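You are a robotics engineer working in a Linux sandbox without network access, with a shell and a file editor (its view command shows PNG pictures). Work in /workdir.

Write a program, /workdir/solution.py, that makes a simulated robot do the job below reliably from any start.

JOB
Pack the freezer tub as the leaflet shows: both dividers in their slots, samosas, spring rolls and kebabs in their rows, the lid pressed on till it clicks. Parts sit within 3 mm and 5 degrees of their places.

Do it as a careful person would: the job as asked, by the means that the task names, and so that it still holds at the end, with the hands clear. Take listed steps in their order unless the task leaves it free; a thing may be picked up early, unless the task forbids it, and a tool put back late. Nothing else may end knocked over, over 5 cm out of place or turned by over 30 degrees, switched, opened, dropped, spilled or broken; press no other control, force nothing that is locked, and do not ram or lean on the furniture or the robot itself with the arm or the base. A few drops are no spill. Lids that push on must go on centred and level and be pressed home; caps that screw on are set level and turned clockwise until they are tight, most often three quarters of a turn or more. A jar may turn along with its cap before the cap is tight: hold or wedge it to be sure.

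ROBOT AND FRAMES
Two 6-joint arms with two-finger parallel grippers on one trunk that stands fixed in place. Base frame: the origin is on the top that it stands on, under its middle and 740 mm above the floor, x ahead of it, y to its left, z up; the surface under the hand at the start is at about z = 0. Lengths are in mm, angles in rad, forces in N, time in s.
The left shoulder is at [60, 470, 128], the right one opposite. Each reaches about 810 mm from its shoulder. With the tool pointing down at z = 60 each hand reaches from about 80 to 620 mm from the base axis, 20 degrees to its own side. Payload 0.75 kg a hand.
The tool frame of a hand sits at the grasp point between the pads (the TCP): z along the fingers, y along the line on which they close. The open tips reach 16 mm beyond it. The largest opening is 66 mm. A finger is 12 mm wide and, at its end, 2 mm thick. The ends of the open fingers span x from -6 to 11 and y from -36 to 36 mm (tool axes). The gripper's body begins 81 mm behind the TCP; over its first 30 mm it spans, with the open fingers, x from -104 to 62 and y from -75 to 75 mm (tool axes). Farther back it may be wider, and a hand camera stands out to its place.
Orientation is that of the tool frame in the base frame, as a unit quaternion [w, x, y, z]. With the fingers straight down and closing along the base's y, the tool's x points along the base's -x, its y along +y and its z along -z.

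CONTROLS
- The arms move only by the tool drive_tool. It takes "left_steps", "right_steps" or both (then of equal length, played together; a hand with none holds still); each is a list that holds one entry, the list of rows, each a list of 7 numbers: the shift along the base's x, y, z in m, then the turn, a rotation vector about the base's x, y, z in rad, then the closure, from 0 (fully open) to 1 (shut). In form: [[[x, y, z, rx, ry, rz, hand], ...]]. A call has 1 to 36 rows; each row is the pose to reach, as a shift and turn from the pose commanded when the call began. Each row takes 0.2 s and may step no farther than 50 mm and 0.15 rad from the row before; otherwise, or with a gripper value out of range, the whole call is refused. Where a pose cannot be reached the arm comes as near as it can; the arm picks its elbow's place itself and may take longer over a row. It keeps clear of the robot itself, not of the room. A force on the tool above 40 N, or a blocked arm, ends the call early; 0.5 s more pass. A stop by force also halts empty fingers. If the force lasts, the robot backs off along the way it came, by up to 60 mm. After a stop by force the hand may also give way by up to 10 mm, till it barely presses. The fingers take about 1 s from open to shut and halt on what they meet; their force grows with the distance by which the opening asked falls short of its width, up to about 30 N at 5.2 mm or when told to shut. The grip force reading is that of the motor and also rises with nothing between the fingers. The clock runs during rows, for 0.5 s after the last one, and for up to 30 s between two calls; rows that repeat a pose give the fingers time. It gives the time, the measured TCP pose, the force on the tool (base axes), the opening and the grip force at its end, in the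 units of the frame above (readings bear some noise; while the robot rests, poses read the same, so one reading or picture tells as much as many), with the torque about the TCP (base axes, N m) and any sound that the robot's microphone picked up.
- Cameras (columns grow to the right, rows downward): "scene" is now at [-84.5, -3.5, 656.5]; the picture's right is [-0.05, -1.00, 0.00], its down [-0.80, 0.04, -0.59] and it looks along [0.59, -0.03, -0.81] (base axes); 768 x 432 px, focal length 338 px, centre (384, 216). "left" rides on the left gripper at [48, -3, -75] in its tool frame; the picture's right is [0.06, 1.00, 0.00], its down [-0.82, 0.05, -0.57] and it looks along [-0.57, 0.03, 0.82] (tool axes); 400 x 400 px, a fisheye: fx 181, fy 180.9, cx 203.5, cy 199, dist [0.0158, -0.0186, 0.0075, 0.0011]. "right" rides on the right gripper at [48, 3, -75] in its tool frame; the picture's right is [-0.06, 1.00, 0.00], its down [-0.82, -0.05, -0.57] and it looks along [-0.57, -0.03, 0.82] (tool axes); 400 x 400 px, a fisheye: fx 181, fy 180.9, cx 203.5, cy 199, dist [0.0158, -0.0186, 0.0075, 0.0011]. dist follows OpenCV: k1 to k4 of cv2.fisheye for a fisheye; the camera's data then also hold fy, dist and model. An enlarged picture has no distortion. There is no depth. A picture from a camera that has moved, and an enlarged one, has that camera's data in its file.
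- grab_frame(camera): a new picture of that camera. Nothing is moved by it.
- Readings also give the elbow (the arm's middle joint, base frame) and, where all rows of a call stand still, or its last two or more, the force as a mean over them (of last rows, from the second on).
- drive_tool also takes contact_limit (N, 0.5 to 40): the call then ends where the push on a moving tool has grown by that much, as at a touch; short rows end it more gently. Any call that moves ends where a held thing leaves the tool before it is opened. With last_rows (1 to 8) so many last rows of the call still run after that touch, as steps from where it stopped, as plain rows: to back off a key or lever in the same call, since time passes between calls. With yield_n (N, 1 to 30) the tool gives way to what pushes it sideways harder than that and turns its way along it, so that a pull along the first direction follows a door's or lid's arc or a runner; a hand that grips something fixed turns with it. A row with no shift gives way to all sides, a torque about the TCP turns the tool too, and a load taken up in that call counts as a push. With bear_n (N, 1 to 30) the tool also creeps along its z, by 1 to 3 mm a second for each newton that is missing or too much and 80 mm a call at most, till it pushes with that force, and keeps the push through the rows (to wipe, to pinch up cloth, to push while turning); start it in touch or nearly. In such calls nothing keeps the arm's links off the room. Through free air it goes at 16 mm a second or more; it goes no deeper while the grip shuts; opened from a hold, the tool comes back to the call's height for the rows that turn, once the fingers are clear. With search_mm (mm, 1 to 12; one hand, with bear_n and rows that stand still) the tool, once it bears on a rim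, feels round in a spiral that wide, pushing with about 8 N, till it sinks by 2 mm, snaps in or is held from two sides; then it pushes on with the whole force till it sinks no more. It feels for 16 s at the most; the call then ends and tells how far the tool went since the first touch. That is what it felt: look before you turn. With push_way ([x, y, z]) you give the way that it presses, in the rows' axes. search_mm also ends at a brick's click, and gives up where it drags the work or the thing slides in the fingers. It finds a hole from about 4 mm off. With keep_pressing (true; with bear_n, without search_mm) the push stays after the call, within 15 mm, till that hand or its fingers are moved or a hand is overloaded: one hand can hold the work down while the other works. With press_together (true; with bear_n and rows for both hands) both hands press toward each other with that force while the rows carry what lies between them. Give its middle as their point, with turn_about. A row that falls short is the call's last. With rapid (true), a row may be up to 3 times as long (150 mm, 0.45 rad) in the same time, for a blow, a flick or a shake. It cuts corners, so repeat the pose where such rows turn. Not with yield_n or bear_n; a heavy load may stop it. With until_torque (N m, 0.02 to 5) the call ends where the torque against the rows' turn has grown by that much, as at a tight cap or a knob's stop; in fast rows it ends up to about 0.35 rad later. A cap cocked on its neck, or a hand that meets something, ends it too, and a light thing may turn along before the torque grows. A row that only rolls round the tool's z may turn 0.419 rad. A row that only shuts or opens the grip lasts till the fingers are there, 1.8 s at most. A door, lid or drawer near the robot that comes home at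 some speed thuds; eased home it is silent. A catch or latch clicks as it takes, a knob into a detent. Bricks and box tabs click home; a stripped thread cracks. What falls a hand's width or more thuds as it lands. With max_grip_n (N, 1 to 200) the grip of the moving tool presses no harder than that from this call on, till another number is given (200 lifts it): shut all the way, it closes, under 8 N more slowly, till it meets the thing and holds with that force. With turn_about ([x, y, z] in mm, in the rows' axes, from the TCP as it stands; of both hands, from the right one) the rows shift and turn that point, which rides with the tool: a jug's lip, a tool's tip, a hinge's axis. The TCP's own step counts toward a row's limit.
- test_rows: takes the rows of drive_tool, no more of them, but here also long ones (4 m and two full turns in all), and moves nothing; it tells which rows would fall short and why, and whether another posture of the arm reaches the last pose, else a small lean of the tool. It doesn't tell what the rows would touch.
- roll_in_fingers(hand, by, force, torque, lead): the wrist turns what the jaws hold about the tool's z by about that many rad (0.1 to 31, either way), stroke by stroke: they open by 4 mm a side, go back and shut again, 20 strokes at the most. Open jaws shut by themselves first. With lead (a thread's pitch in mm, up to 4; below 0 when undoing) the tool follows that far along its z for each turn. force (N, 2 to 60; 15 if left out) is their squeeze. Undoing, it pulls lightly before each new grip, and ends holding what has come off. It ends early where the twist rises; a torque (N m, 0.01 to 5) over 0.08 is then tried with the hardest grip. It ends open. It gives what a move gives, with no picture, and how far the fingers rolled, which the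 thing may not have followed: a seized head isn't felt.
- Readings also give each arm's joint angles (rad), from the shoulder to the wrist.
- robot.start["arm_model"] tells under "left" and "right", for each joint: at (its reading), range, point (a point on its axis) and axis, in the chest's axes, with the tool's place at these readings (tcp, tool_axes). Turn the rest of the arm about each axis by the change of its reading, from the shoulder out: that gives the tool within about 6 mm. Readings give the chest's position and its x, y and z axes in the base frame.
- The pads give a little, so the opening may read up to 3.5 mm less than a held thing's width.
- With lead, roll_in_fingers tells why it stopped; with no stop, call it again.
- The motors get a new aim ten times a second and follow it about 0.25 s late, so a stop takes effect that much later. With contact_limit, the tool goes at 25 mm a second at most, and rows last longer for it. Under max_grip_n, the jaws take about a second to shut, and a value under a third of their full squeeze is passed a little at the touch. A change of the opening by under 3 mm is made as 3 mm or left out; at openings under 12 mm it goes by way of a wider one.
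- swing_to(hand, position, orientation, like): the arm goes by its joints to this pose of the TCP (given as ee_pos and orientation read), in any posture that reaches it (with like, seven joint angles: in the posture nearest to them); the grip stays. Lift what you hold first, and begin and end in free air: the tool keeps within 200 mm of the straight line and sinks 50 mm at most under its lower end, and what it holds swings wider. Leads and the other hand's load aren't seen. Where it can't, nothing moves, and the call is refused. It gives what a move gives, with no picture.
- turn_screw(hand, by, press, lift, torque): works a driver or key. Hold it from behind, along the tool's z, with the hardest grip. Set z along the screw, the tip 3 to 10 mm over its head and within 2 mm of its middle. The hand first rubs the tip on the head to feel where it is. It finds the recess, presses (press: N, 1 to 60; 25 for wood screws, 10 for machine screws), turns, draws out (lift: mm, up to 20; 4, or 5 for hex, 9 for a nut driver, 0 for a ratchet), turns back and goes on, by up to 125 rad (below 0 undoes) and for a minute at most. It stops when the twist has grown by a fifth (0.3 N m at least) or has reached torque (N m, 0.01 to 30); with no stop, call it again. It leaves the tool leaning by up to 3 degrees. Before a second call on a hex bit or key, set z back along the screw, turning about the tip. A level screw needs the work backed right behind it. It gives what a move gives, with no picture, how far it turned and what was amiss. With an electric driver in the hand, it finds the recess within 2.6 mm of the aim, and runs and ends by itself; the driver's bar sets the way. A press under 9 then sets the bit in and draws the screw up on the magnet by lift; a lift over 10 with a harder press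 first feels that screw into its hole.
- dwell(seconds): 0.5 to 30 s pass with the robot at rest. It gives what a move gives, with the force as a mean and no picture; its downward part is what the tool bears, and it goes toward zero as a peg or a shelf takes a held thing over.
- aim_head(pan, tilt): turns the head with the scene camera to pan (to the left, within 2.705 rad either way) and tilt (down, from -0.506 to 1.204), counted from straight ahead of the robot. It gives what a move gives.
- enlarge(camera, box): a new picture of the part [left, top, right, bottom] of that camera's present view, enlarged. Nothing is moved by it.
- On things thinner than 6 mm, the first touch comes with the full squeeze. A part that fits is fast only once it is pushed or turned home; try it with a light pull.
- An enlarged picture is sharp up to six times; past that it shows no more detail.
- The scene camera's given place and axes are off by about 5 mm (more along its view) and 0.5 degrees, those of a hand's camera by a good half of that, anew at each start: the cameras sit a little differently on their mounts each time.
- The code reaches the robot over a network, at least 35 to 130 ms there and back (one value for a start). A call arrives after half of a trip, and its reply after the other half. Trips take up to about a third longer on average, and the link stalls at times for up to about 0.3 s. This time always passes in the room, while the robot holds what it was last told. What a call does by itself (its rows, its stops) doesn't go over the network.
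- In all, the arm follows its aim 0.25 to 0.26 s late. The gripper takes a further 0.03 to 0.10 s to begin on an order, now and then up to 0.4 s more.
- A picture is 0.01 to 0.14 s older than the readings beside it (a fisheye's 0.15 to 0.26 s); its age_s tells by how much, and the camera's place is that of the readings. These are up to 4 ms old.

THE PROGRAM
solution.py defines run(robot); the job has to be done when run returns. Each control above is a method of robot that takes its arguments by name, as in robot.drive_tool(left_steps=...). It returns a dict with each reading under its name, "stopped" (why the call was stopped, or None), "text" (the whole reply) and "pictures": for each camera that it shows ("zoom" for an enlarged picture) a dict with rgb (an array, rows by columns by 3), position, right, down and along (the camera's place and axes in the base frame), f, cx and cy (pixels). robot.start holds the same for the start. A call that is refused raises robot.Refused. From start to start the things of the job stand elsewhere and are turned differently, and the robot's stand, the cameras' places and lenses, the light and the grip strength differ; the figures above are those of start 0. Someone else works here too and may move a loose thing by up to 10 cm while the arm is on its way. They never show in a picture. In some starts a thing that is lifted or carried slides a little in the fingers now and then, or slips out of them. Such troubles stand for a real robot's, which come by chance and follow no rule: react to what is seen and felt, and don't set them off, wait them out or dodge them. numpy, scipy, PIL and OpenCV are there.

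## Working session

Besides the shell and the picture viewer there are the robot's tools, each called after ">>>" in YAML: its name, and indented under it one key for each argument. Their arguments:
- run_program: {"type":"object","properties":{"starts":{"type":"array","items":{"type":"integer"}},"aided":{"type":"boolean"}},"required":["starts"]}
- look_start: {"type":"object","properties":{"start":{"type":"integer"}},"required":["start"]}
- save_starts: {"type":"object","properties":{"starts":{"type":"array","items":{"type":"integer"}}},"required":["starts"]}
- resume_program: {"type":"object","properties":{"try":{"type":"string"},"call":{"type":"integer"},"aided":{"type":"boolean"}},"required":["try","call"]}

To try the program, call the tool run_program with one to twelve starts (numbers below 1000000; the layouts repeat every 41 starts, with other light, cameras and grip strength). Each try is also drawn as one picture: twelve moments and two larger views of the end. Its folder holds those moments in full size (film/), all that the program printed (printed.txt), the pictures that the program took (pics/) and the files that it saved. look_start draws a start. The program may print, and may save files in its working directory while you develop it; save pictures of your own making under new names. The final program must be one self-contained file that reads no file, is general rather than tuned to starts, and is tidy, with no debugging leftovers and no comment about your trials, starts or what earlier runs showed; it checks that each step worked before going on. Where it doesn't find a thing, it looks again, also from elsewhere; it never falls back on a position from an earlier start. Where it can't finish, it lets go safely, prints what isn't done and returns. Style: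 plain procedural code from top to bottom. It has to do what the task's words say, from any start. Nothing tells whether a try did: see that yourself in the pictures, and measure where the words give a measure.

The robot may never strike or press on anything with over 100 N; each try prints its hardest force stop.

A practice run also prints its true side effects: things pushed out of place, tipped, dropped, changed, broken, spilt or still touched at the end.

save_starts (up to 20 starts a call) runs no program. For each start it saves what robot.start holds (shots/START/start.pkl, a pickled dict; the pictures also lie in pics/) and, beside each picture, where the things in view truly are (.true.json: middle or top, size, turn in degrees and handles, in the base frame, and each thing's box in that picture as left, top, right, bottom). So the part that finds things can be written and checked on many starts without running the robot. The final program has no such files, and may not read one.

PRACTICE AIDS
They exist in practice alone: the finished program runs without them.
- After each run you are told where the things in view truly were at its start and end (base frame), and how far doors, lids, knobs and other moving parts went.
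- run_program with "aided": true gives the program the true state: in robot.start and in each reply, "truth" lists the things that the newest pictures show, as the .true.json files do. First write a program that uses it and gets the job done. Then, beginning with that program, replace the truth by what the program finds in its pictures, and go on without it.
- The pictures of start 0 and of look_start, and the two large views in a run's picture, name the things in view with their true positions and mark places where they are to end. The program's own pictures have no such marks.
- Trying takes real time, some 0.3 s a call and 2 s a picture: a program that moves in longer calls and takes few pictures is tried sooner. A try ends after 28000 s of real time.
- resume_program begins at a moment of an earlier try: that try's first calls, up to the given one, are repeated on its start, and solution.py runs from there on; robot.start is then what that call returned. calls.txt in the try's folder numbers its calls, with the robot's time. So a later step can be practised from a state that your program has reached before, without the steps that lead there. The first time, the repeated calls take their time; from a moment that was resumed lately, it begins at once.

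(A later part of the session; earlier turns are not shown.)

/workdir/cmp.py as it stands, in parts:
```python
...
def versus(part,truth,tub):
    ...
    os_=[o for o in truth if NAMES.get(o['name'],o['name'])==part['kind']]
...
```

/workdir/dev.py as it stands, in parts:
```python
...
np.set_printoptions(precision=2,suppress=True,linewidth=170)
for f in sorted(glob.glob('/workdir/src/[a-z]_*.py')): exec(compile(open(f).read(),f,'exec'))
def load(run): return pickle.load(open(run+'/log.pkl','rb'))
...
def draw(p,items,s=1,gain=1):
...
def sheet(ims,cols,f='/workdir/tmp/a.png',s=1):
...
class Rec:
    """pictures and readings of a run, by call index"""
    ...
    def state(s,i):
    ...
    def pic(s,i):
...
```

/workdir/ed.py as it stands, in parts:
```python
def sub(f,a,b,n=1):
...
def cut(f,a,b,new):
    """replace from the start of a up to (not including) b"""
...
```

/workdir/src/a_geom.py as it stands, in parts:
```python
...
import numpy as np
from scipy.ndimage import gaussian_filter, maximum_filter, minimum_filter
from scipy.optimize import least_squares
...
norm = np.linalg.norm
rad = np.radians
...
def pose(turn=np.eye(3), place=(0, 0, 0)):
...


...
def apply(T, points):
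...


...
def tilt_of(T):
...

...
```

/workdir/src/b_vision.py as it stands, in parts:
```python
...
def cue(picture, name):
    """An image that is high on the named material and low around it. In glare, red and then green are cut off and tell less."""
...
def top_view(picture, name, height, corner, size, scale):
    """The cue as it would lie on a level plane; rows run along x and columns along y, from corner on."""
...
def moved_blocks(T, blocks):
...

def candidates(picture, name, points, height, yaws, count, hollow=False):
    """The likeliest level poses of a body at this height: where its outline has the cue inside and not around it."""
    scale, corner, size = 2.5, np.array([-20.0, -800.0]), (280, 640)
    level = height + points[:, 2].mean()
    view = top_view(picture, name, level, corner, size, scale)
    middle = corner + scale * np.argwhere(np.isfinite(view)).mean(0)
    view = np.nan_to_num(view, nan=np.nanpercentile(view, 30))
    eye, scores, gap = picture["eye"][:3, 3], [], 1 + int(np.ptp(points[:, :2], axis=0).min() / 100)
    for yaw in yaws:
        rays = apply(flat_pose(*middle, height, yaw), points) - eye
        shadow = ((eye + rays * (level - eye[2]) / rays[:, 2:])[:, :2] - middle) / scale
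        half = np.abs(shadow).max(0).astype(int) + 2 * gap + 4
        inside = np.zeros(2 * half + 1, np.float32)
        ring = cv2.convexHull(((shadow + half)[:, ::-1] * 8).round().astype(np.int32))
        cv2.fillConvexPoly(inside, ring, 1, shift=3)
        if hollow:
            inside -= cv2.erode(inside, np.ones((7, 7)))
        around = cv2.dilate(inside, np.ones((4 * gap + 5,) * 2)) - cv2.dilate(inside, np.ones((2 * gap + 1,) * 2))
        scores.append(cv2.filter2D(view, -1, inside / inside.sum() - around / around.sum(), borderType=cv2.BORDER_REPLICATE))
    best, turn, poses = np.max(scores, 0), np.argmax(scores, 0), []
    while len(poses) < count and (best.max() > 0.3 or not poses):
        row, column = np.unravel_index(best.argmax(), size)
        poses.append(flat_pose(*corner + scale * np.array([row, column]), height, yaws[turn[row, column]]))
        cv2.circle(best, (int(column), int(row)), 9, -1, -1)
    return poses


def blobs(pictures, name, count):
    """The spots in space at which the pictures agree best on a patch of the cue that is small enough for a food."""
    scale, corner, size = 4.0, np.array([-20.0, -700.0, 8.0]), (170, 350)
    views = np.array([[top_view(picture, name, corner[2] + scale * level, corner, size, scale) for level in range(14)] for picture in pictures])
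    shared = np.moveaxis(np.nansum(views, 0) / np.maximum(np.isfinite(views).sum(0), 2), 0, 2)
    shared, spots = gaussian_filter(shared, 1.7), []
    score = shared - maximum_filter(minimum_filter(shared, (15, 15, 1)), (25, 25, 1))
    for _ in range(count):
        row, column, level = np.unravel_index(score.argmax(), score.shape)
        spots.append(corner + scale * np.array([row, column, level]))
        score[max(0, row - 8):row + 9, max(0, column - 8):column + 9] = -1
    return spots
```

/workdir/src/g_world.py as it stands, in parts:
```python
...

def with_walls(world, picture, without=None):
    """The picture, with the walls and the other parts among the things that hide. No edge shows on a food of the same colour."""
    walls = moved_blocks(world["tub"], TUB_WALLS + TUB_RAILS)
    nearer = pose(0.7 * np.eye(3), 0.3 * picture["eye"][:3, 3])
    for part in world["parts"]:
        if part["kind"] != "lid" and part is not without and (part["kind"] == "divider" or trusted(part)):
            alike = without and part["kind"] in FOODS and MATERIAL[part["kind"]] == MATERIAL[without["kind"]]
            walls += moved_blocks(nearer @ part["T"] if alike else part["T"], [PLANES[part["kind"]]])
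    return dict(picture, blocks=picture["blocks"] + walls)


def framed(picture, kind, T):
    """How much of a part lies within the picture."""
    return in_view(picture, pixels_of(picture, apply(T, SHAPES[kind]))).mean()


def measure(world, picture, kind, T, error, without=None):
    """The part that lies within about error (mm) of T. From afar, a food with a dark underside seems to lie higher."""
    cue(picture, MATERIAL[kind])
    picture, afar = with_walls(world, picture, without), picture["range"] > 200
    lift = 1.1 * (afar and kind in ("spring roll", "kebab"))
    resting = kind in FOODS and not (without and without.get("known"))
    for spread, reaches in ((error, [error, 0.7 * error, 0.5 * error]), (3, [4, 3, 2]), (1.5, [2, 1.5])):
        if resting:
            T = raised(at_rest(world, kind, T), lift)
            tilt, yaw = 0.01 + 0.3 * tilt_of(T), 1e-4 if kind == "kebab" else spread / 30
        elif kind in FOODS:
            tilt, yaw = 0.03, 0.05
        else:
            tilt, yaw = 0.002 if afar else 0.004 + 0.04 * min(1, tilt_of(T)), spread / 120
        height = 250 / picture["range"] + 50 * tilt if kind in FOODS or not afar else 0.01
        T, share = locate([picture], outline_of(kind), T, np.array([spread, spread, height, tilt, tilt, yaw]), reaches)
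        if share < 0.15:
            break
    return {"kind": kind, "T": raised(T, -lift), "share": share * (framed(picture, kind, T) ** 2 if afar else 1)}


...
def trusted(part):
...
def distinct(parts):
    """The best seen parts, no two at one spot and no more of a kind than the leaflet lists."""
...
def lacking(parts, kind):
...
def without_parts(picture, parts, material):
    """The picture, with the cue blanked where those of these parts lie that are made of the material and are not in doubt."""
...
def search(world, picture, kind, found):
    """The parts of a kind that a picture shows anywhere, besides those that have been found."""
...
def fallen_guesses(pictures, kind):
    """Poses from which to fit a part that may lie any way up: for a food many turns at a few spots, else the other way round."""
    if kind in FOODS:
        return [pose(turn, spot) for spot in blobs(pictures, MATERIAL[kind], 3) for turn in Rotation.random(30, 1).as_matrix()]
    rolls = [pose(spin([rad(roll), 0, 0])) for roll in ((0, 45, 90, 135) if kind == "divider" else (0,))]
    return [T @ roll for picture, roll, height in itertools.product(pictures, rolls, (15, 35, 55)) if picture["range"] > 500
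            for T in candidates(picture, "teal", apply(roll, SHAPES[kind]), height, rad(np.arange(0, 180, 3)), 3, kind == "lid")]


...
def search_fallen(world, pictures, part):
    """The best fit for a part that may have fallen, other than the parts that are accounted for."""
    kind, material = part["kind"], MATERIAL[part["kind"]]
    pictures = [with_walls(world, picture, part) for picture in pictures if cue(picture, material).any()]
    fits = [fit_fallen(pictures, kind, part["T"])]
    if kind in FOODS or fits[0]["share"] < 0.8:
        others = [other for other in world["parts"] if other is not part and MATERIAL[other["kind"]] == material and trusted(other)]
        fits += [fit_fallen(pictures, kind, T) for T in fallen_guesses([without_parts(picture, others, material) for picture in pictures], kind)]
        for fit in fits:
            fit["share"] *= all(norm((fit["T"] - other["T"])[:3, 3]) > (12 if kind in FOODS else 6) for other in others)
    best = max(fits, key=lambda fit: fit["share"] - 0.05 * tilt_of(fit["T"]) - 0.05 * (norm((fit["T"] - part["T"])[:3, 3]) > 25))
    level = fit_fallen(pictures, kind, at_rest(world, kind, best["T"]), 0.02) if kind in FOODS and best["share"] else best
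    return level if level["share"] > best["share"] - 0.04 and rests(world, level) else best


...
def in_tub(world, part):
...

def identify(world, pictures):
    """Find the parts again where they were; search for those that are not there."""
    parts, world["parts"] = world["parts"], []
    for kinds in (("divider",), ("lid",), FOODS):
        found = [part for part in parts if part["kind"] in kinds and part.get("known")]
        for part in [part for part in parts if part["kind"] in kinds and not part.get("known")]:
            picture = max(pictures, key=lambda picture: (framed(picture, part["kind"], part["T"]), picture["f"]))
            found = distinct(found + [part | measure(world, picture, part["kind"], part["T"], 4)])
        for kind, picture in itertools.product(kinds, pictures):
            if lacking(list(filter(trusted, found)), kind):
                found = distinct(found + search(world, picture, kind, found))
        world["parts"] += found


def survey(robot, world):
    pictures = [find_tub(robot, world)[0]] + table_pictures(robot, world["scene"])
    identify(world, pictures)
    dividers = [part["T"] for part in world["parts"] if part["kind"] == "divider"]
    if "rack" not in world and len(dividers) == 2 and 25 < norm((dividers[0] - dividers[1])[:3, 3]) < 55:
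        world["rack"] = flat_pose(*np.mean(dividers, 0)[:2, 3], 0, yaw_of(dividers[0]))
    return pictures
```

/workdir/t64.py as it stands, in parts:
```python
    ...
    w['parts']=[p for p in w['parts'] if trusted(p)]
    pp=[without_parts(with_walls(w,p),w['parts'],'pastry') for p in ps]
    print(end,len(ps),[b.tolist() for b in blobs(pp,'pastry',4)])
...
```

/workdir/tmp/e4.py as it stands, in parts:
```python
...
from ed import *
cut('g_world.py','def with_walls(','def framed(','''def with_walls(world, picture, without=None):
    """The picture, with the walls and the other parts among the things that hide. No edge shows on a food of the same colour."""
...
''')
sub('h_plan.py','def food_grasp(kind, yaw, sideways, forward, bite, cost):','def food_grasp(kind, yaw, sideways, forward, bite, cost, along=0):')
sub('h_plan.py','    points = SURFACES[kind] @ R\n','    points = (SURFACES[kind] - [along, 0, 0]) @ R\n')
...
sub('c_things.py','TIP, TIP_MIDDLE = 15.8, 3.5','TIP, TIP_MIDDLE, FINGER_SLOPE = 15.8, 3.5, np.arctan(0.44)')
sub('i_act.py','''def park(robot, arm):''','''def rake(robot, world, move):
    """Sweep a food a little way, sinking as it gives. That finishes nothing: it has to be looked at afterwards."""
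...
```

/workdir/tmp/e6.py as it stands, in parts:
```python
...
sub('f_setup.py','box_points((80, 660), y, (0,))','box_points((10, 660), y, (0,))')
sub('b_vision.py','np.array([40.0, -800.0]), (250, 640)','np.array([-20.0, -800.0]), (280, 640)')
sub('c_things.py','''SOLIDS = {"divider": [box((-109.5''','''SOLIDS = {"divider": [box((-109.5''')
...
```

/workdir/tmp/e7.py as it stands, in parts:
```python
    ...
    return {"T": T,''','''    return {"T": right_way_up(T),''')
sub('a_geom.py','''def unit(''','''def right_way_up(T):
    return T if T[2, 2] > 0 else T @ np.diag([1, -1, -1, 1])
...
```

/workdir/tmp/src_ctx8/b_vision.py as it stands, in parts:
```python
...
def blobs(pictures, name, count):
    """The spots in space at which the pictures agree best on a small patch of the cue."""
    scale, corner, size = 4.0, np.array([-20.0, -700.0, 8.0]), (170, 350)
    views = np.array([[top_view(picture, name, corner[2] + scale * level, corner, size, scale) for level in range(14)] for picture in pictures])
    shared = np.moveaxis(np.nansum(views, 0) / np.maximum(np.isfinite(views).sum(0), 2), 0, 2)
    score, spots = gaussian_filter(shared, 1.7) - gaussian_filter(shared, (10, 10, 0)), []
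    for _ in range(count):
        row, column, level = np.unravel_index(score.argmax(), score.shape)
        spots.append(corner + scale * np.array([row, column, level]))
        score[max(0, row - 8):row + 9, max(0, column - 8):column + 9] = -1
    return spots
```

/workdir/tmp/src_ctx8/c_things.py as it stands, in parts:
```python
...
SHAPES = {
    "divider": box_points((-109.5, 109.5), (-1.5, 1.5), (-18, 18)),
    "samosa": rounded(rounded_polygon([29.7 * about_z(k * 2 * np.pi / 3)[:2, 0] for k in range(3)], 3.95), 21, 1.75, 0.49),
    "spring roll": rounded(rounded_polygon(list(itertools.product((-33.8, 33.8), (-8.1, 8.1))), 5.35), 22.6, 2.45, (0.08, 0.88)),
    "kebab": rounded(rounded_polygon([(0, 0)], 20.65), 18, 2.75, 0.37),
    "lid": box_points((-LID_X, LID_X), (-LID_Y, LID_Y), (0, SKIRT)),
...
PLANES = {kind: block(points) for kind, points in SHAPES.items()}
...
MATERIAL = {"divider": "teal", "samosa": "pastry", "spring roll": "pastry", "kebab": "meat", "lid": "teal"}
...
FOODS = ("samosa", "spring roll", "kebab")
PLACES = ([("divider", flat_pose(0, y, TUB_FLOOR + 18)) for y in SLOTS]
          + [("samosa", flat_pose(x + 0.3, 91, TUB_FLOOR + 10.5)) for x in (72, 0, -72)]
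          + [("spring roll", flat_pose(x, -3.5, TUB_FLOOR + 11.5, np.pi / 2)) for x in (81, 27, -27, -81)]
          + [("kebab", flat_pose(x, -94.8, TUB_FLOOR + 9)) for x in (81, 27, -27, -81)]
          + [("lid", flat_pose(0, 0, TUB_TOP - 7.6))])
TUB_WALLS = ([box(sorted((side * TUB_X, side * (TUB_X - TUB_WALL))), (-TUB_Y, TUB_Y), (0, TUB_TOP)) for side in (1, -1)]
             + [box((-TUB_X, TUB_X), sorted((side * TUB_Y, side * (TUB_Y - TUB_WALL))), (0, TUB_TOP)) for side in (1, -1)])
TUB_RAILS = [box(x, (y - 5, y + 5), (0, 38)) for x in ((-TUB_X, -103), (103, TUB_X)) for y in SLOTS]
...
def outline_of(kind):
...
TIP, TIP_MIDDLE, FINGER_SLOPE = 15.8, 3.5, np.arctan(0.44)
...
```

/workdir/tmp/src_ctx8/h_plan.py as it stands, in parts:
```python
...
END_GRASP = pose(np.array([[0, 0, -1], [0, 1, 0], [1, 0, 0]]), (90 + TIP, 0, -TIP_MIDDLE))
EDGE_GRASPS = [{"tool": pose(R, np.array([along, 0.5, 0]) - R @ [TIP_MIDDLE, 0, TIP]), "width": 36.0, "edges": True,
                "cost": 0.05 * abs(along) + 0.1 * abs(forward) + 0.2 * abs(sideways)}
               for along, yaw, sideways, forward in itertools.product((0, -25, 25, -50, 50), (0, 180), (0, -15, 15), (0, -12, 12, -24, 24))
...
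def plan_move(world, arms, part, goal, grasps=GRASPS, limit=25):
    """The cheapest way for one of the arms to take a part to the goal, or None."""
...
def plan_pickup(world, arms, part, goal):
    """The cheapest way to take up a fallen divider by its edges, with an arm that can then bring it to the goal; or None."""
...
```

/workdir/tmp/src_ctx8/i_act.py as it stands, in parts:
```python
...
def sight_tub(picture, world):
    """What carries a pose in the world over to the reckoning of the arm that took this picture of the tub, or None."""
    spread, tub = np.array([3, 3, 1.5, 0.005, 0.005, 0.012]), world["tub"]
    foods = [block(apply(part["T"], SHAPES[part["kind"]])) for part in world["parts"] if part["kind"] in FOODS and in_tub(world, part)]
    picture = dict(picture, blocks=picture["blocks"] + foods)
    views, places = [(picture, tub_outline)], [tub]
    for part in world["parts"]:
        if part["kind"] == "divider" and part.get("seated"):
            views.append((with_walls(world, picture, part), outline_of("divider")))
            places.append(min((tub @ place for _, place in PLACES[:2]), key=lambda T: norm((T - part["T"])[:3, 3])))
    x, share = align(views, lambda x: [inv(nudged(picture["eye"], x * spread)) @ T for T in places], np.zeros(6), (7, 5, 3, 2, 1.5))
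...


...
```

```bash
cd /workdir && sed -i "s#glob.glob('/workdir/src/\[a-z\]_\*.py')#glob.glob(__import__('os').environ.get('SRC','/workdir/src')+'/[a-z]_*.py')#" dev.py && head -5 dev.py && cat > t65.py <<'EOF'
# survey from scratch and inspections, again on recorded pictures
from dev import *
import os,re
mode=sys.argv[1]
for r in sorted(sum([glob.glob('runs/%s_start*'%a) for a in sys.argv[2:]],[])):
    if not os.path.exists(r+'/log.pkl'): continue
    R=Rec(r)
    if mode=='survey':
        out=[]
        for f in (R.states[0],R.states[len(R.states)*2//3]):
            i=int(f[-8:-4]);arms,w=R.state(i);idx=[k for k in sorted(R.files) if k<=i][-3:]
            truth=list({(o['name'],tuple(o['centre'])):o for k in idx for o in R.L[k][2].get('truth',[])}.values())
            if not truth: continue
            w['parts']=[p for p in w['parts'] if p['kind']=='divider' and p.get('known')];identify(w,[R.pic(k) for k in idx])
            fs=[p for p in w['parts'] if p['kind'] in FOODS and trusted(p)];e=np.array([versus(p,truth,w['tub'])[:4] for p in fs])
            tubbed=np.array([in_tub(w,p) for p in fs]);d=norm(e[:,:2],axis=1)
            out.append('%d foods %d other, min share %.2f worst %.1f intub rms %.2f'%(len(fs),sum(bool(trusted(p)) for p in w['parts'] if p['kind'] not in FOODS),min(p['share'] for p in fs),d.max(),np.sqrt((d[tubbed]**2).mean()) if tubbed.any() else 0))
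        print(r[5:],' | '.join(out),flush=True)
    else:
        for n,(end,t) in enumerate(R.notes):
            if not t.startswith('inspect'): continue
            mv=[u for _,u in R.notes[:n] if u.startswith('MOVE')][-1];kind=[k for k in SHAPES if k in mv][0]
            m=re.search(r'from \[(.*?)\]',mv)
            if kind not in FOODS or not m: continue
            arms,w=R.state(end);start=np.array(m.group(1).split(),float)
            part=min((p for p in w['parts'] if p['kind']==kind),key=lambda p:norm(p['T'][:3,3]-start));part['T']=np.eye(4)
            idx=[k for k in sorted(R.files) if k<=end];hands=[k for k in idx[-8:] if R.L[k][0]=='grab_frame' and k>end-16][-4:]
            ps=[R.pic(end)]+[dict(R.pic(k),range=300) for k in hands]
            truth=[o for k in hands+[end] for o in R.L[k][2].get('truth',[])]
            f=search_fallen(w,ps,part);e=versus(f,truth,w['tub'])
            print(r[5:],end,kind[:3],'%.2f'%f['share'],'%.0f'%norm(e[:3]) if e is not None else None,flush=True)
EOF
(SRC=/workdir/tmp/src_ctx8 python t65.py survey 026 027 032 035 > tmp/s_old.txt 2>&1 &  python t65.py survey 026 027 032 035 > tmp/s_new.txt 2>&1; wait); paste -d'\n' tmp/s_old.txt tmp/s_new.txt | uniq -c | cut -c1-170
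```

```text
import pickle,glob,sys,time
import numpy as np
np.set_printoptions(precision=2,suppress=True,linewidth=170)
for f in sorted(glob.glob(__import__('os').environ.get('SRC','/workdir/src')+'/[a-z]_*.py')): exec(compile(open(f).read(),f,'exec'))
def load(run): return pickle.load(open(run+'/log.pkl','rb'))
      1 026_start1 11 foods 3 other, min share 0.93 worst 3.4 intub rms 0.00 | 11 foods 3 other, min share 0.93 worst 3.2 intub rms 0.00
      1 026_start1 11 foods 3 other, min share 0.83 worst 3.4 intub rms 0.00 | 11 foods 3 other, min share 0.85 worst 3.2 intub rms 0.00
      1 026_start13 11 foods 3 other, min share 0.95 worst 5.0 intub rms 0.00 | 11 foods 2 other, min share 0.95 worst 5.1 intub rms 0.00
      1 026_start13 11 foods 3 other, min share 0.85 worst 5.0 intub rms 0.00 | 11 foods 2 other, min share 0.82 worst 5.1 intub rms 0.00
      2 026_start3 11 foods 3 other, min share 0.87 worst 5.9 intub rms 0.00 | 11 foods 3 other, min share 0.90 worst 5.6 intub rms 0.00
      2 026_start5 11 foods 3 other, min share 0.87 worst 8.4 intub rms 0.00 | 11 foods 2 other, min share 0.87 worst 8.1 intub rms 0.00
      1 026_start8 11 foods 3 other, min share 0.95 worst 3.3 intub rms 0.00 | 11 foods 3 other, min share 0.92 worst 3.1 intub rms 0.00
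      1 026_start8 11 foods 3 other, min share 0.81 worst 3.3 intub rms 0.00 | 11 foods 3 other, min share 0.80 worst 3.1 intub rms 0.00
      1 027_start46 11 foods 3 other, min share 0.95 worst 6.9 intub rms 0.00 | 11 foods 3 other, min share 0.92 worst 4.4 intub rms 1.31
      1 027_start46 11 foods 3 other, min share 0.93 worst 6.9 intub rms 0.00 | 11 foods 3 other, min share 0.92 worst 4.4 intub rms 1.31
      1 027_start47 11 foods 3 other, min share 0.80 worst 2.7 intub rms 0.00 | 11 foods 3 other, min share 0.82 worst 2.5 intub rms 1.35
      1 027_start47 11 foods 3 other, min share 0.80 worst 2.7 intub rms 0.00 | 11 foods 3 other, min share 0.82 worst 2.5 intub rms 0.73
      1 027_start48 11 foods 3 other, min share 0.97 worst 6.5 intub rms 0.00 | 11 foods 3 other, min share 0.93 worst 2.0 intub rms 0.97
      1 027_start48 11 foods 3 other, min share 0.92 worst 6.5 intub rms 0.00 | 11 foods 3 other, min share 0.92 worst 2.0 intub rms 0.70
      2 027_start49 11 foods 3 other, min share 0.97 worst 6.9 intub rms 0.00 | 11 foods 3 other, min share 0.90 worst 6.8 intub rms 1.51
      1 027_start50 11 foods 3 other, min share 0.93 worst 3.3 intub rms 0.00 | 10 foods 3 other, min share 0.93 worst 2.2 intub rms 1.43
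      1 027_start50 11 foods 3 other, min share 0.87 worst 3.3 intub rms 0.00 | 10 foods 3 other, min share 0.82 worst 2.3 intub rms 0.89
      1 027_start51 10 foods 3 other, min share 0.90 worst 5.4 intub rms 0.00 | 11 foods 3 other, min share 0.88 worst 2.4 intub rms 1.04
      1 027_start51 10 foods 3 other, min share 0.90 worst 5.4 intub rms 0.00 | 11 foods 3 other, min share 0.88 worst 1.7 intub rms 0.83
      1 027_start52 10 foods 3 other, min share 0.85 worst 3.6 intub rms 0.00 | 11 foods 3 other, min share 0.95 worst 2.4 intub rms 1.08
      1 027_start52 10 foods 3 other, min share 0.85 worst 3.6 intub rms 0.00 | 11 foods 3 other, min share 0.90 worst 2.4 intub rms 0.62
      1 027_start53 11 foods 3 other, min share 0.80 worst 3.6 intub rms 0.00 | 11 foods 3 other, min share 0.85 worst 3.0 intub rms 0.82
      1 027_start53 11 foods 3 other, min share 0.80 worst 3.6 intub rms 0.00 | 11 foods 3 other, min share 0.85 worst 1.5 intub rms 0.82
      1 027_start54 11 foods 3 other, min share 0.97 worst 3.0 intub rms 0.00 | 11 foods 3 other, min share 0.83 worst 1.5 intub rms 0.38
      1 027_start54 11 foods 3 other, min share 0.83 worst 3.0 intub rms 0.00 | 11 foods 3 other, min share 0.83 worst 1.5 intub rms 0.38
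      1 027_start55 11 foods 3 other, min share 0.93 worst 4.4 intub rms 0.00 | 11 foods 3 other, min share 0.78 worst 3.3 intub rms 1.34
      1 027_start55 11 foods 3 other, min share 0.93 worst 4.4 intub rms 0.00 | 11 foods 3 other, min share 0.78 worst 3.3 intub rms 1.04
      1 027_start56 11 foods 3 other, min share 0.88 worst 5.3 intub rms 0.00 | 11 foods 3 other, min share 0.92 worst 3.0 intub rms 0.95
      1 027_start56 11 foods 3 other, min share 0.83 worst 5.3 intub rms 0.00 | 11 foods 3 other, min share 0.92 worst 2.0 intub rms 0.95
      1 027_start57 11 foods 3 other, min share 0.93 worst 4.8 intub rms 0.00 | 11 foods 3 other, min share 0.97 worst 2.3 intub rms 0.50
      1 027_start57 11 foods 3 other, min share 0.93 worst 4.8 intub rms 0.00 | 11 foods 3 other, min share 0.94 worst 1.6 intub rms 0.50
      1 032_start101 11 foods 3 other, min share 0.97 worst 6.8 intub rms 0.00 | 11 foods 3 other, min share 0.95 worst 3.7 intub rms 0.92
      1 032_start101 11 foods 3 other, min share 0.80 worst 6.8 intub rms 0.00 | 11 foods 3 other, min share 0.83 worst 3.7 intub rms 0.84
      1 032_start86 11 foods 3 other, min share 0.95 worst 4.0 intub rms 0.00 | 11 foods 3 other, min share 0.87 worst 1.6 intub rms 0.83
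      1 032_start86 11 foods 3 other, min share 0.95 worst 4.0 intub rms 0.00 | 11 foods 3 other, min share 0.87 worst 1.6 intub rms 0.79
      1 032_start89 11 foods 3 other, min share 0.97 worst 6.8 intub rms 0.00 | 11 foods 3 other, min share 0.93 worst 1.9 intub rms 0.64
      1 032_start89 11 foods 3 other, min share 0.87 worst 6.8 intub rms 0.00 | 11 foods 3 other, min share 0.88 worst 1.9 intub rms 0.64
      1 032_start92 11 foods 3 other, min share 0.87 worst 5.1 intub rms 0.00 | 11 foods 3 other, min share 0.82 worst 5.1 intub rms 0.88
      1 032_start92 11 foods 3 other, min share 0.87 worst 5.1 intub rms 0.00 | 11 foods 3 other, min share 0.82 worst 5.1 intub rms 0.62
      1 032_start93 10 foods 3 other, min share 0.88 worst 5.1 intub rms 0.00 | 11 foods 3 other, min share 0.88 worst 5.6 intub rms 1.66
      1 032_start93 10 foods 3 other, min share 0.88 worst 5.1 intub rms 0.00 | 11 foods 3 other, min share 0.85 worst 5.6 intub rms 1.27
      1 035_start123 11 foods 3 other, min share 0.97 worst 2.4 intub rms 0.00 | 11 foods 3 other, min share 0.92 worst 1.9 intub rms 0.75
      1 035_start123 11 foods 3 other, min share 0.87 worst 2.4 intub rms 0.00 | 11 foods 3 other, min share 0.75 worst 1.9 intub rms 0.74
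      2 035_start125 11 foods 3 other, min share 0.95 worst 2.9 intub rms 0.00 | 11 foods 3 other, min share 0.92 worst 1.9 intub rms 0.79
      2 035_start128 11 foods 3 other, min share 0.92 worst 3.8 intub rms 0.00 | 11 foods 3 other, min share 0.93 worst 3.7 intub rms 0.00
      1 035_start130 11 foods 3 other, min share 0.97 worst 4.8 intub rms 0.00 | 11 foods 3 other, min share 0.92 worst 2.1 intub rms 0.64
      1 035_start130 11 foods 3 other, min share 0.80 worst 4.8 intub rms 0.00 | 11 foods 3 other, min share 0.77 worst 2.1 intub rms 0.64
      1 035_start132 11 foods 3 other, min share 0.90 worst 6.7 intub rms 0.00 | 11 foods 3 other, min share 0.90 worst 3.9 intub rms 1.25
      1 035_start132 11 foods 3 other, min share 0.70 worst 6.7 intub rms 0.00 | 11 foods 3 other, min share 0.83 worst 3.9 intub rms 1.25
      1 035_start135 11 foods 3 other, min share 0.88 worst 4.1 intub rms 0.00 | 11 foods 3 other, min share 0.92 worst 2.2 intub rms 0.59
      1 035_start135 11 foods 3 other, min share 0.88 worst 4.1 intub rms 0.00 | 11 foods 3 other, min share 0.92 worst 1.1 intub rms 0.59
      1 035_start137 11 foods 3 other, min share 0.97 worst 2.0 intub rms 0.00 | 11 foods 2 other, min share 0.95 worst 2.1 intub rms 0.00
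      1 035_start137 11 foods 3 other, min share 0.97 worst 2.1 intub rms 0.00 | 11 foods 2 other, min share 0.95 worst 2.3 intub rms 0.00
      1 035_start140 10 foods 3 other, min share 0.92 worst 2.5 intub rms 0.00 | 10 foods 3 other, min share 0.83 worst 2.3 intub rms 0.86
      1 035_start140 11 foods 3 other, min share 0.93 worst 2.5 intub rms 0.00 | 11 foods 3 other, min share 0.87 worst 2.3 intub rms 0.86
```

```bash
cd /workdir && export OMP_NUM_THREADS=1 OPENBLAS_NUM_THREADS=1; (SRC=/workdir/tmp/src_ctx8 timeout 560 python t65.py inspect 028 032 > tmp/i_old.txt 2>&1 & timeout 560 python t65.py inspect 028 032 > tmp/i_new.txt 2>&1; wait); wc -l tmp/i_*.txt; paste tmp/i_old.txt tmp/i_new.txt | awk '{d=$4-$9; if (d>0.05||d<-0.05||$5>6||$10>6) print}'
```

```text
  52 tmp/i_new.txt
  56 tmp/i_old.txt
 108 total
028_start42 239 sam 1.00 8	028_start42 239 sam 1.00 8
028_start43 483 spr 0.71 1	028_start43 483 spr 0.78 3
028_start43 562 spr 0.46 592	028_start43 562 spr 0.46 593
028_start44 264 sam 0.98 8	028_start44 264 sam 0.98 8
028_start44 492 sam 1.00 2	028_start44 492 sam 0.78 25
028_start47 651 spr 0.98 3	028_start47 651 spr 0.85 1
028_start47 782 spr 0.39 547	028_start47 782 spr 0.40 556
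028_start58 705 keb 0.97 1	
028_start59 183 sam 0.99 1	
028_start59 213 sam 0.99 1	
028_start59 286 sam 0.88 8	
```

```bash
cd /workdir && cat > t66.py <<'EOF'
# where do the blob variants put their spots, against the true place of the part?
from dev import *
import os,re
from scipy.ndimage import maximum_filter,minimum_filter
def shared_of(pictures,name):
    scale, corner, size = 4.0, np.array([-20.0, -700.0, 8.0]), (170, 350)
    views = np.array([[top_view(picture, name, corner[2] + scale * level, corner, size, scale) for level in range(14)] for picture in pictures])
    return np.moveaxis(np.nansum(views, 0) / np.maximum(np.isfinite(views).sum(0), 2), 0, 2)
def peaks(score,n=5):
    score=score.copy();out=[]
    for _ in range(n):
        r,c,l=np.unravel_index(score.argmax(),score.shape);out.append(np.array([-20,-700,8.])+4*np.array([r,c,l]));score[max(0,r-8):r+9,max(0,c-8):c+9]=-1
    return np.array(out)
cases=[]
for r in sorted(sum([glob.glob('runs/%s_start*'%a) for a in sys.argv[1:]],[])):
    if not os.path.exists(r+'/log.pkl'): continue
    R=Rec(r)
    for n,(end,t) in enumerate(R.notes):
        if not t.startswith('inspect'): continue
        mv=[u for _,u in R.notes[:n] if u.startswith('MOVE')][-1];kind=[k for k in SHAPES if k in mv][0]
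        m=re.search(r'from \[(.*?)\]',mv);g=re.search(r'inspect ([\d.]+).*?\[(.*?)\]',t)
        if kind not in FOODS or not m or float(g.group(1))<0.8 or t.endswith('[]'): continue
        arms,w=R.state(end);start=np.array(m.group(1).split(),float);true=np.array(g.group(2).split(),float)
        part=min((p for p in w['parts'] if p['kind']==kind),key=lambda p:norm(p['T'][:3,3]-start))
        idx=[k for k in sorted(R.files) if k<=end];hands=[k for k in idx[-8:] if R.L[k][0]=='grab_frame' and k>end-16][-4:]
        ps=[R.pic(end)]+[dict(R.pic(k),range=300) for k in hands];others=[p for p in w['parts'] if p is not part]
        sh=shared_of([without_parts(p,others,MATERIAL[kind]) for p in ps],MATERIAL[kind]);s=gaussian_filter(sh,1.7)
        big=maximum_filter(minimum_filter(s,(15,15,1)),(25,25,1));dog=s-gaussian_filter(sh,(10,10,0))
        cases.append([norm(peaks(x)-true,axis=1) for x in (dog,s-big,dog-big,dog-0.5*big)])
    if len(cases)>70: break
C=np.array(cases);print(C.shape)
for k,name in enumerate(('dog','tophat','dog-big','dog-big/2')):
    print(name,[ (n,int((C[:,k,:n].min(1)<15).sum()),round(float(np.median(C[:,k,:n].min(1))),1)) for n in (1,3,5)])
EOF
timeout 500 python t66.py 028 030 032; cat > t67.py <<'EOF'
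from dev import *
ims=[]
for r in ('027_start51','027_start52','032_start93'):
    R=Rec('runs/'+r);i=int(R.states[0][-8:-4]);arms,w=R.state(i);idx=[k for k in sorted(R.files) if k<=i][-3:]
    w['parts']=[];ps=[R.pic(k) for k in idx];identify(w,ps)
    print(r,[(p['kind'],p['T'][:3,3].round().tolist(),round(p['share'],2)) for p in w['parts'] if not trusted(p)],{k:lacking(w['parts'],k) for k in FOODS if lacking(w['parts'],k)})
    ims+=[draw(ps[1],[(outline_of(p['kind']),p['T']) for p in w['parts'] if p['kind'] in FOODS and trusted(p)])[:,:520]]
sheet(ims,3)
EOF
python t67.py
```

```text
(81, 4, 5)
dog [(1, 60, 10.3), (3, 61, 10.3), (5, 61, 10.3)]
tophat [(1, 63, 8.5), (3, 63, 8.5), (5, 64, 8.1)]
dog-big [(1, 62, 11.0), (3, 62, 11.0), (5, 63, 10.8)]
dog-big/2 [(1, 60, 10.3), (3, 60, 10.3), (5, 61, 10.2)]
027_start51 [('samosa', [537.0, 229.0, 21.0], np.float64(0.58))] {}
027_start52 [('samosa', [538.0, 198.0, 20.0], np.float64(0.68))] {}
032_start93 [('samosa', [344.0, -699.0, 11.0], np.float64(0.62))] {}
```

View /workdir/tmp/a.png

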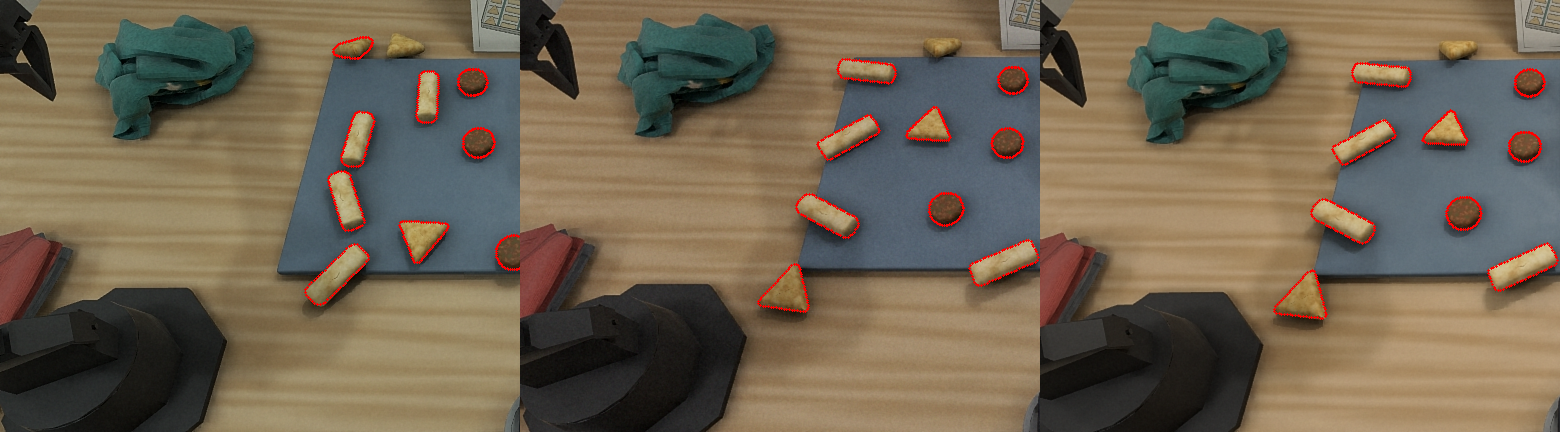

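```bash
cd /workdir && python - <<'EOF'
from ed import *
sub('a_geom.py','from scipy.ndimage import gaussian_filter, maximum_filter, minimum_filter','from scipy.ndimage import gaussian_filter')
sub('b_vision.py','''def candidates(picture,''','''def small_patches(view, scale):
    """A top view without the patches that are too wide for a food, such as a cloth of its colour."""
    wide = cv2.erode(cv2.GaussianBlur(view, (0, 0), 7 / scale), np.ones((int(60 / scale),) * 2))
    return (view - cv2.dilate(wide, np.ones((int(100 / scale),) * 2))).clip(0)


def candidates(picture,''')
sub('b_vision.py','''    view = np.nan_to_num(view, nan=np.nanpercentile(view, 30))
''','''    view = np.nan_to_num(view, nan=np.nanpercentile(view, 30))
    view = small_patches(view, scale) if name == "pastry" else view
''')
cut('b_vision.py','    shared = np.moveaxis(','    for _ in range(count):','''    shared = np.nansum(views, 0) / np.maximum(np.isfinite(views).sum(0), 2)
    score, spots = gaussian_filter(np.dstack([small_patches(view, scale) for view in shared]), 1.7), []
''')
sub('b_vision.py','on a patch of the cue that is small enough for a food.','on a small patch of the cue.')
sub('g_world.py','MATERIAL[kind], 3) for turn','MATERIAL[kind], 4) for turn')
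EOF
python t64.py; python t67.py; ./nt.sh 035 137 . 190 | sed -n 8,36p; ./nt.sh 035 128 . 190 | grep -A22 "255 MOVE 1"
cat > t68.py <<'EOF'
from dev import *
ims=[]
for r,calls in (('035_start137',(106,131)),('035_start128',(255,288))):
    R=Rec('runs/'+r);idx=[k for k in sorted(R.files) if calls[0]<k<=calls[1] and R.L[k][1]['camera']!='scene']
    print(r,idx);ims+=[R.pic(k)['rgb'] for k in idx[:4]]
sheet(ims,4)
EOF
python t68.py
```

```text
496 12 [[212.0, 392.0, 20.0], [292.0, -560.0, 8.0], [232.0, 428.0, 8.0], [328.0, -580.0, 60.0]]
    0.9626168224299065 [221.11 406.67  26.32] 10.6605703830719
548 12 [[212.0, 392.0, 20.0], [292.0, -560.0, 8.0], [232.0, 428.0, 8.0], [328.0, -580.0, 60.0]]
    0.9629629629629629 [221.54 407.41  25.51] 10.786846399307251
598 12 [[212.0, 392.0, 20.0], [292.0, -560.0, 8.0], [232.0, 428.0, 8.0], [328.0, -580.0, 60.0]]
    0.9339622641509434 [221.66 407.31  25.79] 10.517085313796997
648 12 [[212.0, 392.0, 20.0], [292.0, -560.0, 8.0], [232.0, 428.0, 8.0], [332.0, -584.0, 60.0]]
    0.9629629629629629 [221.49 407.32  25.97] 10.69409966468811
027_start51 [('samosa', [537.0, 229.0, 21.0], np.float64(0.58))] {}
027_start52 [('samosa', [538.0, 198.0, 20.0], np.float64(0.68))] {}
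032_start93 [] {'samosa': 1}
 89 DROPPED [229.4 -100 124.8] 0
 105 inspect 0.88 [235.1 -104.1 28.9] [89.5 64.4] [[246 -108 38] -90 5 [228 -106 29] -90 63]
 108 MOVE 0 divider right from [235.1 -104.1 28.9] cost 12.18 drop None lean [90 25.6] w 36
 111 seen 0.54 [0 0 0 -0.3 0.1 -0.2]
 128 inspect 0.56 [235.1 -104.1 28.7] [89.6 64.2] [[246 -108 38] -90 5 [228 -106 29] -90 63]
 131 MOVE 0 divider right from [235.1 -104.1 28.7] cost 13.11 drop None lean [90 25.8] w 36
 134 seen 0.55 [0.5 -1.1 0.3 -0.1 -0.1 -0.3]
 151 inspect 0.56 [235.1 -104 28.4] [90 63.7] [[246 -108 38] -90 5 [228 -106 29] -90 63]
 154 MOVE 0 divider right from [235.1 -104 28.4] cost 19.6 drop None lean [90 26.3] w 36
 157 seen 0.54 [-1.5 -2 3.6 -1.7 0.4 -1.2]
 174 inspect 0.57 [234.9 -104.2 28.8] [89.6 63.6] [[246 -108 38] -90 5 [228 -106 29] -90 63]
 177 MOVE 0 divider right from [234.9 -104.2 28.8] cost 15.92 drop None lean [90 26.4] w 36
 180 seen 0.54 [-1.6 -2.4 3.9 -1.7 0.4 -1.2]
 197 inspect 0.56 [234.9 -104.2 28.8] [89.9 63.8] [[246 -108 38] -90 5 [228 -106 29] -90 63]
 200 MOVE 0 divider right from [234.9 -104.2 28.8] cost 18.77 drop None lean [90 26.2] w 36
 203 seen 0.55 [0.8 -1 -0.2 -0.2 1.1 -0.4]
 220 inspect 0.56 [234.8 -104.2 28.8] [89.6 63.2] [[246 -108 38] -90 5 [228 -106 29] -90 63]
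 223 MOVE 0 divider right from [234.8 -104.2 28.8] cost 21.17 drop None lean [90 26.8] w 36
 226 seen 0.55 [-1.5 -2.3 4.6 -1.9 0.8 -1.5]
 243 inspect 0.56 [234.8 -104.1 28.9] [89.6 62.6] [[246 -108 38] -90 5 [228 -106 29] -90 63]
 246 MOVE 0 divider right from [234.8 -104.1 28.9] cost 25.39 drop None lean [90 27.4] w 36
 249 seen 0.55 [-1.1 -2 4.1 -1.3 1.3 -1.4]
 266 inspect 0.56 [234.9 -104 28.8] [89.6 63.7] [[246 -108 38] -90 5 [228 -106 29] -90 63]
 269 MOVE 0 divider right from [234.9 -104 28.8] cost 23.45 drop None lean [90 26.3] w 36
 272 seen 0.56 [0.2 -0.8 0.2 0 1.5 -0.3]
 275 again 0.53 [-0.2 1 -0.3 0 0.8 -0.4]
 279 blocked 1 [-1.8 4.3 -5.3]
 298 inspect 0.57 [235.3 -104.1 29.1] [90 64.7] [[247 -108 38] -90 6 [229 -106 29] -90 64]
 301 MOVE 0 divider right from [235.3 -104.1 29.1] cost 17.68 drop None lean [90 25.3] w 36
 255 MOVE 1 divider right from [223.2 -51.8 28.9] cost 3.55 drop None lean [75 5.9] w 36
 258 seen 1 [0.8 -1.2 0.6 0.7 0.6 0]
 261 again 1 [0 1.5 -0.2 -0.4 1.6 -0.1]
 266 approach [0.7 -0.2 0.4 0 0 0]
 267 gripped 23.2 of 36 0.9
 285 inspect 0.97 [229.2 -48.3 28.1] [88.6 70.1] [[228 -49 29] -91 66]
 288 MOVE 1 divider right from [229.2 -48.3 28.1] cost 5.07 drop None lean [75 4.9] w 36
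 291 seen 0.97 [0.4 0 2.8 0.6 2.1 -0.3]
 294 again 1 [-0.4 -1.2 -1.6 -0.4 1.1 0.3]
 299 approach [0 -0.7 -0.6 -0.3 -0.3 0]
 300 gripped 24 of 36 0.6
 318 inspect 0.99 [231.5 -48.5 29.5] [88.1 69.5] [[231 -50 29] -92 66]
 321 MOVE 1 divider right from [231.5 -48.5 29.5] cost 6.8 drop None lean [75 5.5] w 36
 324 seen 1 [1 -0.7 0.1 0.6 0.7 0.1]
 327 again 1 [0.3 -0.5 -0.3 0.1 1.9 -0.1]
 334 approach [0.5 0.5 0 0.4 -0.2 0]
 335 gripped 24 of 36 0.8
 353 inspect 1 [234.9 -45.5 29] [88.7 69.9] [[234 -47 29] -91 66]
 356 MOVE 1 divider right from [234.9 -45.5 29] cost 5.54 drop None lean [75 5.1] w 36
 359 seen 1 [0.7 -1 0.3 1.3 1.2 0.1]
 362 again 1 [-0.2 0.7 -0.6 -0.7 1 -0.3]
 369 approach [-0.2 -1.1 -0.6 -0.2 0.2 -0.1]
 370 gripped 24.7 of 36 0.3
035_start137 [111, 116, 118, 120, 122]
035_start128 [258, 261, 273, 275, 277, 279]
```

View /workdir/tmp/a.png

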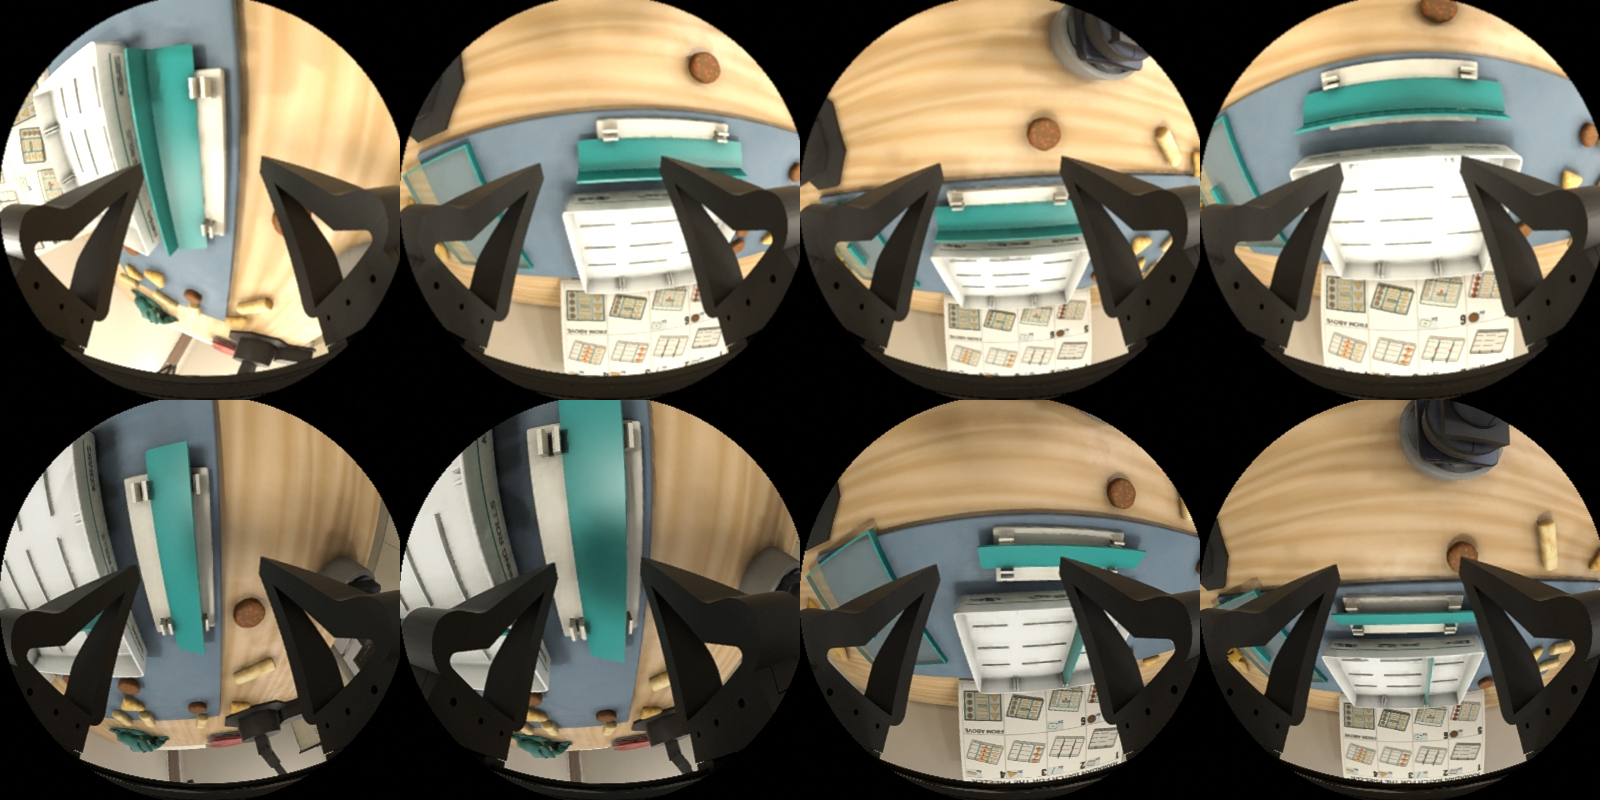

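```bash
cd /workdir && grep -n "with_walls(" src/*.py | cut -c1-170; python - <<'EOF'
from ed import *
cut('g_world.py','def with_walls(','def framed(','''def with_walls(world, picture, kind, without):
    """The picture, with the walls and the other parts among the things that hide. No edge shows on a part of the same colour."""
    walls = moved_blocks(world["tub"], TUB_WALLS + TUB_RAILS)
    nearer = pose(0.7 * np.eye(3), 0.3 * picture["eye"][:3, 3])
    for part in world["parts"]:
        if part["kind"] != "lid" and part is not without and (part["kind"] == "divider" or trusted(part)):
            walls += moved_blocks(nearer @ part["T"] if MATERIAL[part["kind"]] == MATERIAL[kind] else part["T"], [PLANES[part["kind"]]])
    return dict(picture, blocks=picture["blocks"] + walls)


''')
sub('g_world.py','with_walls(world, picture, without), picture','with_walls(world, picture, kind, without), picture')
sub('g_world.py','with_walls(world, picture, part) for','with_walls(world, picture, kind, part) for')
sub('i_act.py','with_walls(world, picture, part), outline','with_walls(world, picture, "divider", part), outline')
cut('g_world.py','def identify(','def survey(','''def identify(world, pictures):
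    """Find the parts again where they were; search for those that are not there."""
    parts = [part for part in world["parts"] if not part.get("known")]
    world["parts"] = [part for part in world["parts"] if part.get("known")]
    for kinds in (("divider",), ("lid",), FOODS):
        found = [part for part in world["parts"] if part["kind"] in kinds]
        for part in [part for part in parts if part["kind"] in kinds]:
            picture = max(pictures, key=lambda picture: (framed(picture, part["kind"], part["T"]), picture["f"]))
            found = distinct(found + [part | measure(world, picture, part["kind"], part["T"], 4)])
        for kind, picture in itertools.product(kinds, pictures):
            if lacking(list(filter(trusted, found)), kind):
                found = distinct(found + search(world, picture, kind, found))
        world["parts"] = [part for part in world["parts"] if part["kind"] not in kinds] + found


''')
sub('h_plan.py','np.array([along, 0.5, 0]) - R @ [TIP_MIDDLE, 0, TIP]), "width": 36.0, "edges": True,\n                "cost"','np.array([along, 0.5 - 0.31 * abs(sideways), 0]) - R @ [TIP_MIDDLE, 0, TIP]),\n                "width": 36.0, "edges": True, "cost"')
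sub('/workdir/t64.py','with_walls(w,p)','with_walls(w,p,"spring roll",None)')
EOF
cat > t69.py <<'EOF'
from dev import *
for r,i,end in (('035_start137',108,105),('035_start128',255,None),('035_start128',107,104)):
    R=Rec('runs/'+r);arms,w=R.state(i);prev=pickle.load(open(R.states[0],'rb'))[1]
    idx=[k for k in sorted(R.files) if k<=i][-3:]
    print(r,i,'before',[(p['T'][:3,3].round().tolist(),round(p['share'],2),p.get('known')) for p in w['parts'] if p['kind']=='divider'])
    identify(w,[R.pic(k) for k in idx])
    ds=[p for p in w['parts'] if p['kind']=='divider']
    print('  after',[(p['T'][:3,3].round().tolist(),round(p['share'],2),p.get('known')) for p in ds])
    goal=w['tub']@PLACES[0 if i<200 else 1][1]
    for p in ds:
        if p.get('seated'): continue
        for m in (plan_move(w,arms,p,goal),plan_pickup(w,arms,p,goal) if tilt_of(p['T'])>rad(30) else None):
            if m: print('   ',m['arm']['name'],round(m['cost'],1),m['start'][:3,3],'edges' in m['grasp'],np.degrees([tilt_of(m['grasp']['tool']),tilt_of(m['start']@m['grasp']['tool'])]),apply(m['start']@m['grasp']['tool'],np.array([[3.5,22,TIP],[3.5,-22,TIP]])))
EOF
python t69.py
```

```text
src/g_world.py:53:def with_walls(world, picture, without=None):
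src/g_world.py:72:    picture, afar = with_walls(world, picture, without), picture["range"] > 200
src/g_world.py:168:    pictures = [with_walls(world, picture, part) for picture in pictures if cue(picture, material).any()]
src/i_act.py:120:            views.append((with_walls(world, picture, part), outline_of("divider")))
035_start137 108 before [([235.0, -104.0, 29.0], np.float64(0.88), True), ([257.0, -105.0, 38.0], np.float64(0.57), None)]
  after [([235.0, -104.0, 29.0], np.float64(0.88), True), ([257.0, -105.0, 38.0], np.float64(0.95), None)]
    right 12.0 [ 235.1  -104.14   28.92] True [90.   25.59] [[ 215.04 -104.25   19.87]
 [ 254.73 -104.01   38.87]]
    right 0.0 [ 256.85 -105.19   38.  ] False [0.   0.06] [[ 234.85 -105.23   42.01]
 [ 278.85 -105.14   41.99]]
035_start128 255 before [([223.0, -52.0, 29.0], np.float64(0.92), True), ([400.0, -14.0, 34.0], np.float64(1.0), True)]
  after [([223.0, -52.0, 29.0], np.float64(0.92), True), ([400.0, -14.0, 34.0], np.float64(1.0), True)]
    right 3.6 [223.21 -51.79  28.86] True [75.    5.95] [[199.85 -51.67  27.27]
 [243.61 -51.91  22.71]]
035_start128 107 before [([223.0, -52.0, 29.0], np.float64(0.92), True), ([249.0, -56.0, 38.0], np.float64(0.92), None)]
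  after [([223.0, -52.0, 29.0], np.float64(0.92), True), ([249.0, -56.0, 38.0], np.float64(0.92), None)]
    right 1.1 [248.7 -56.2  38. ] False [0.   0.57] [[226.74 -56.05  42.21]
 [270.74 -56.34  41.79]]
```

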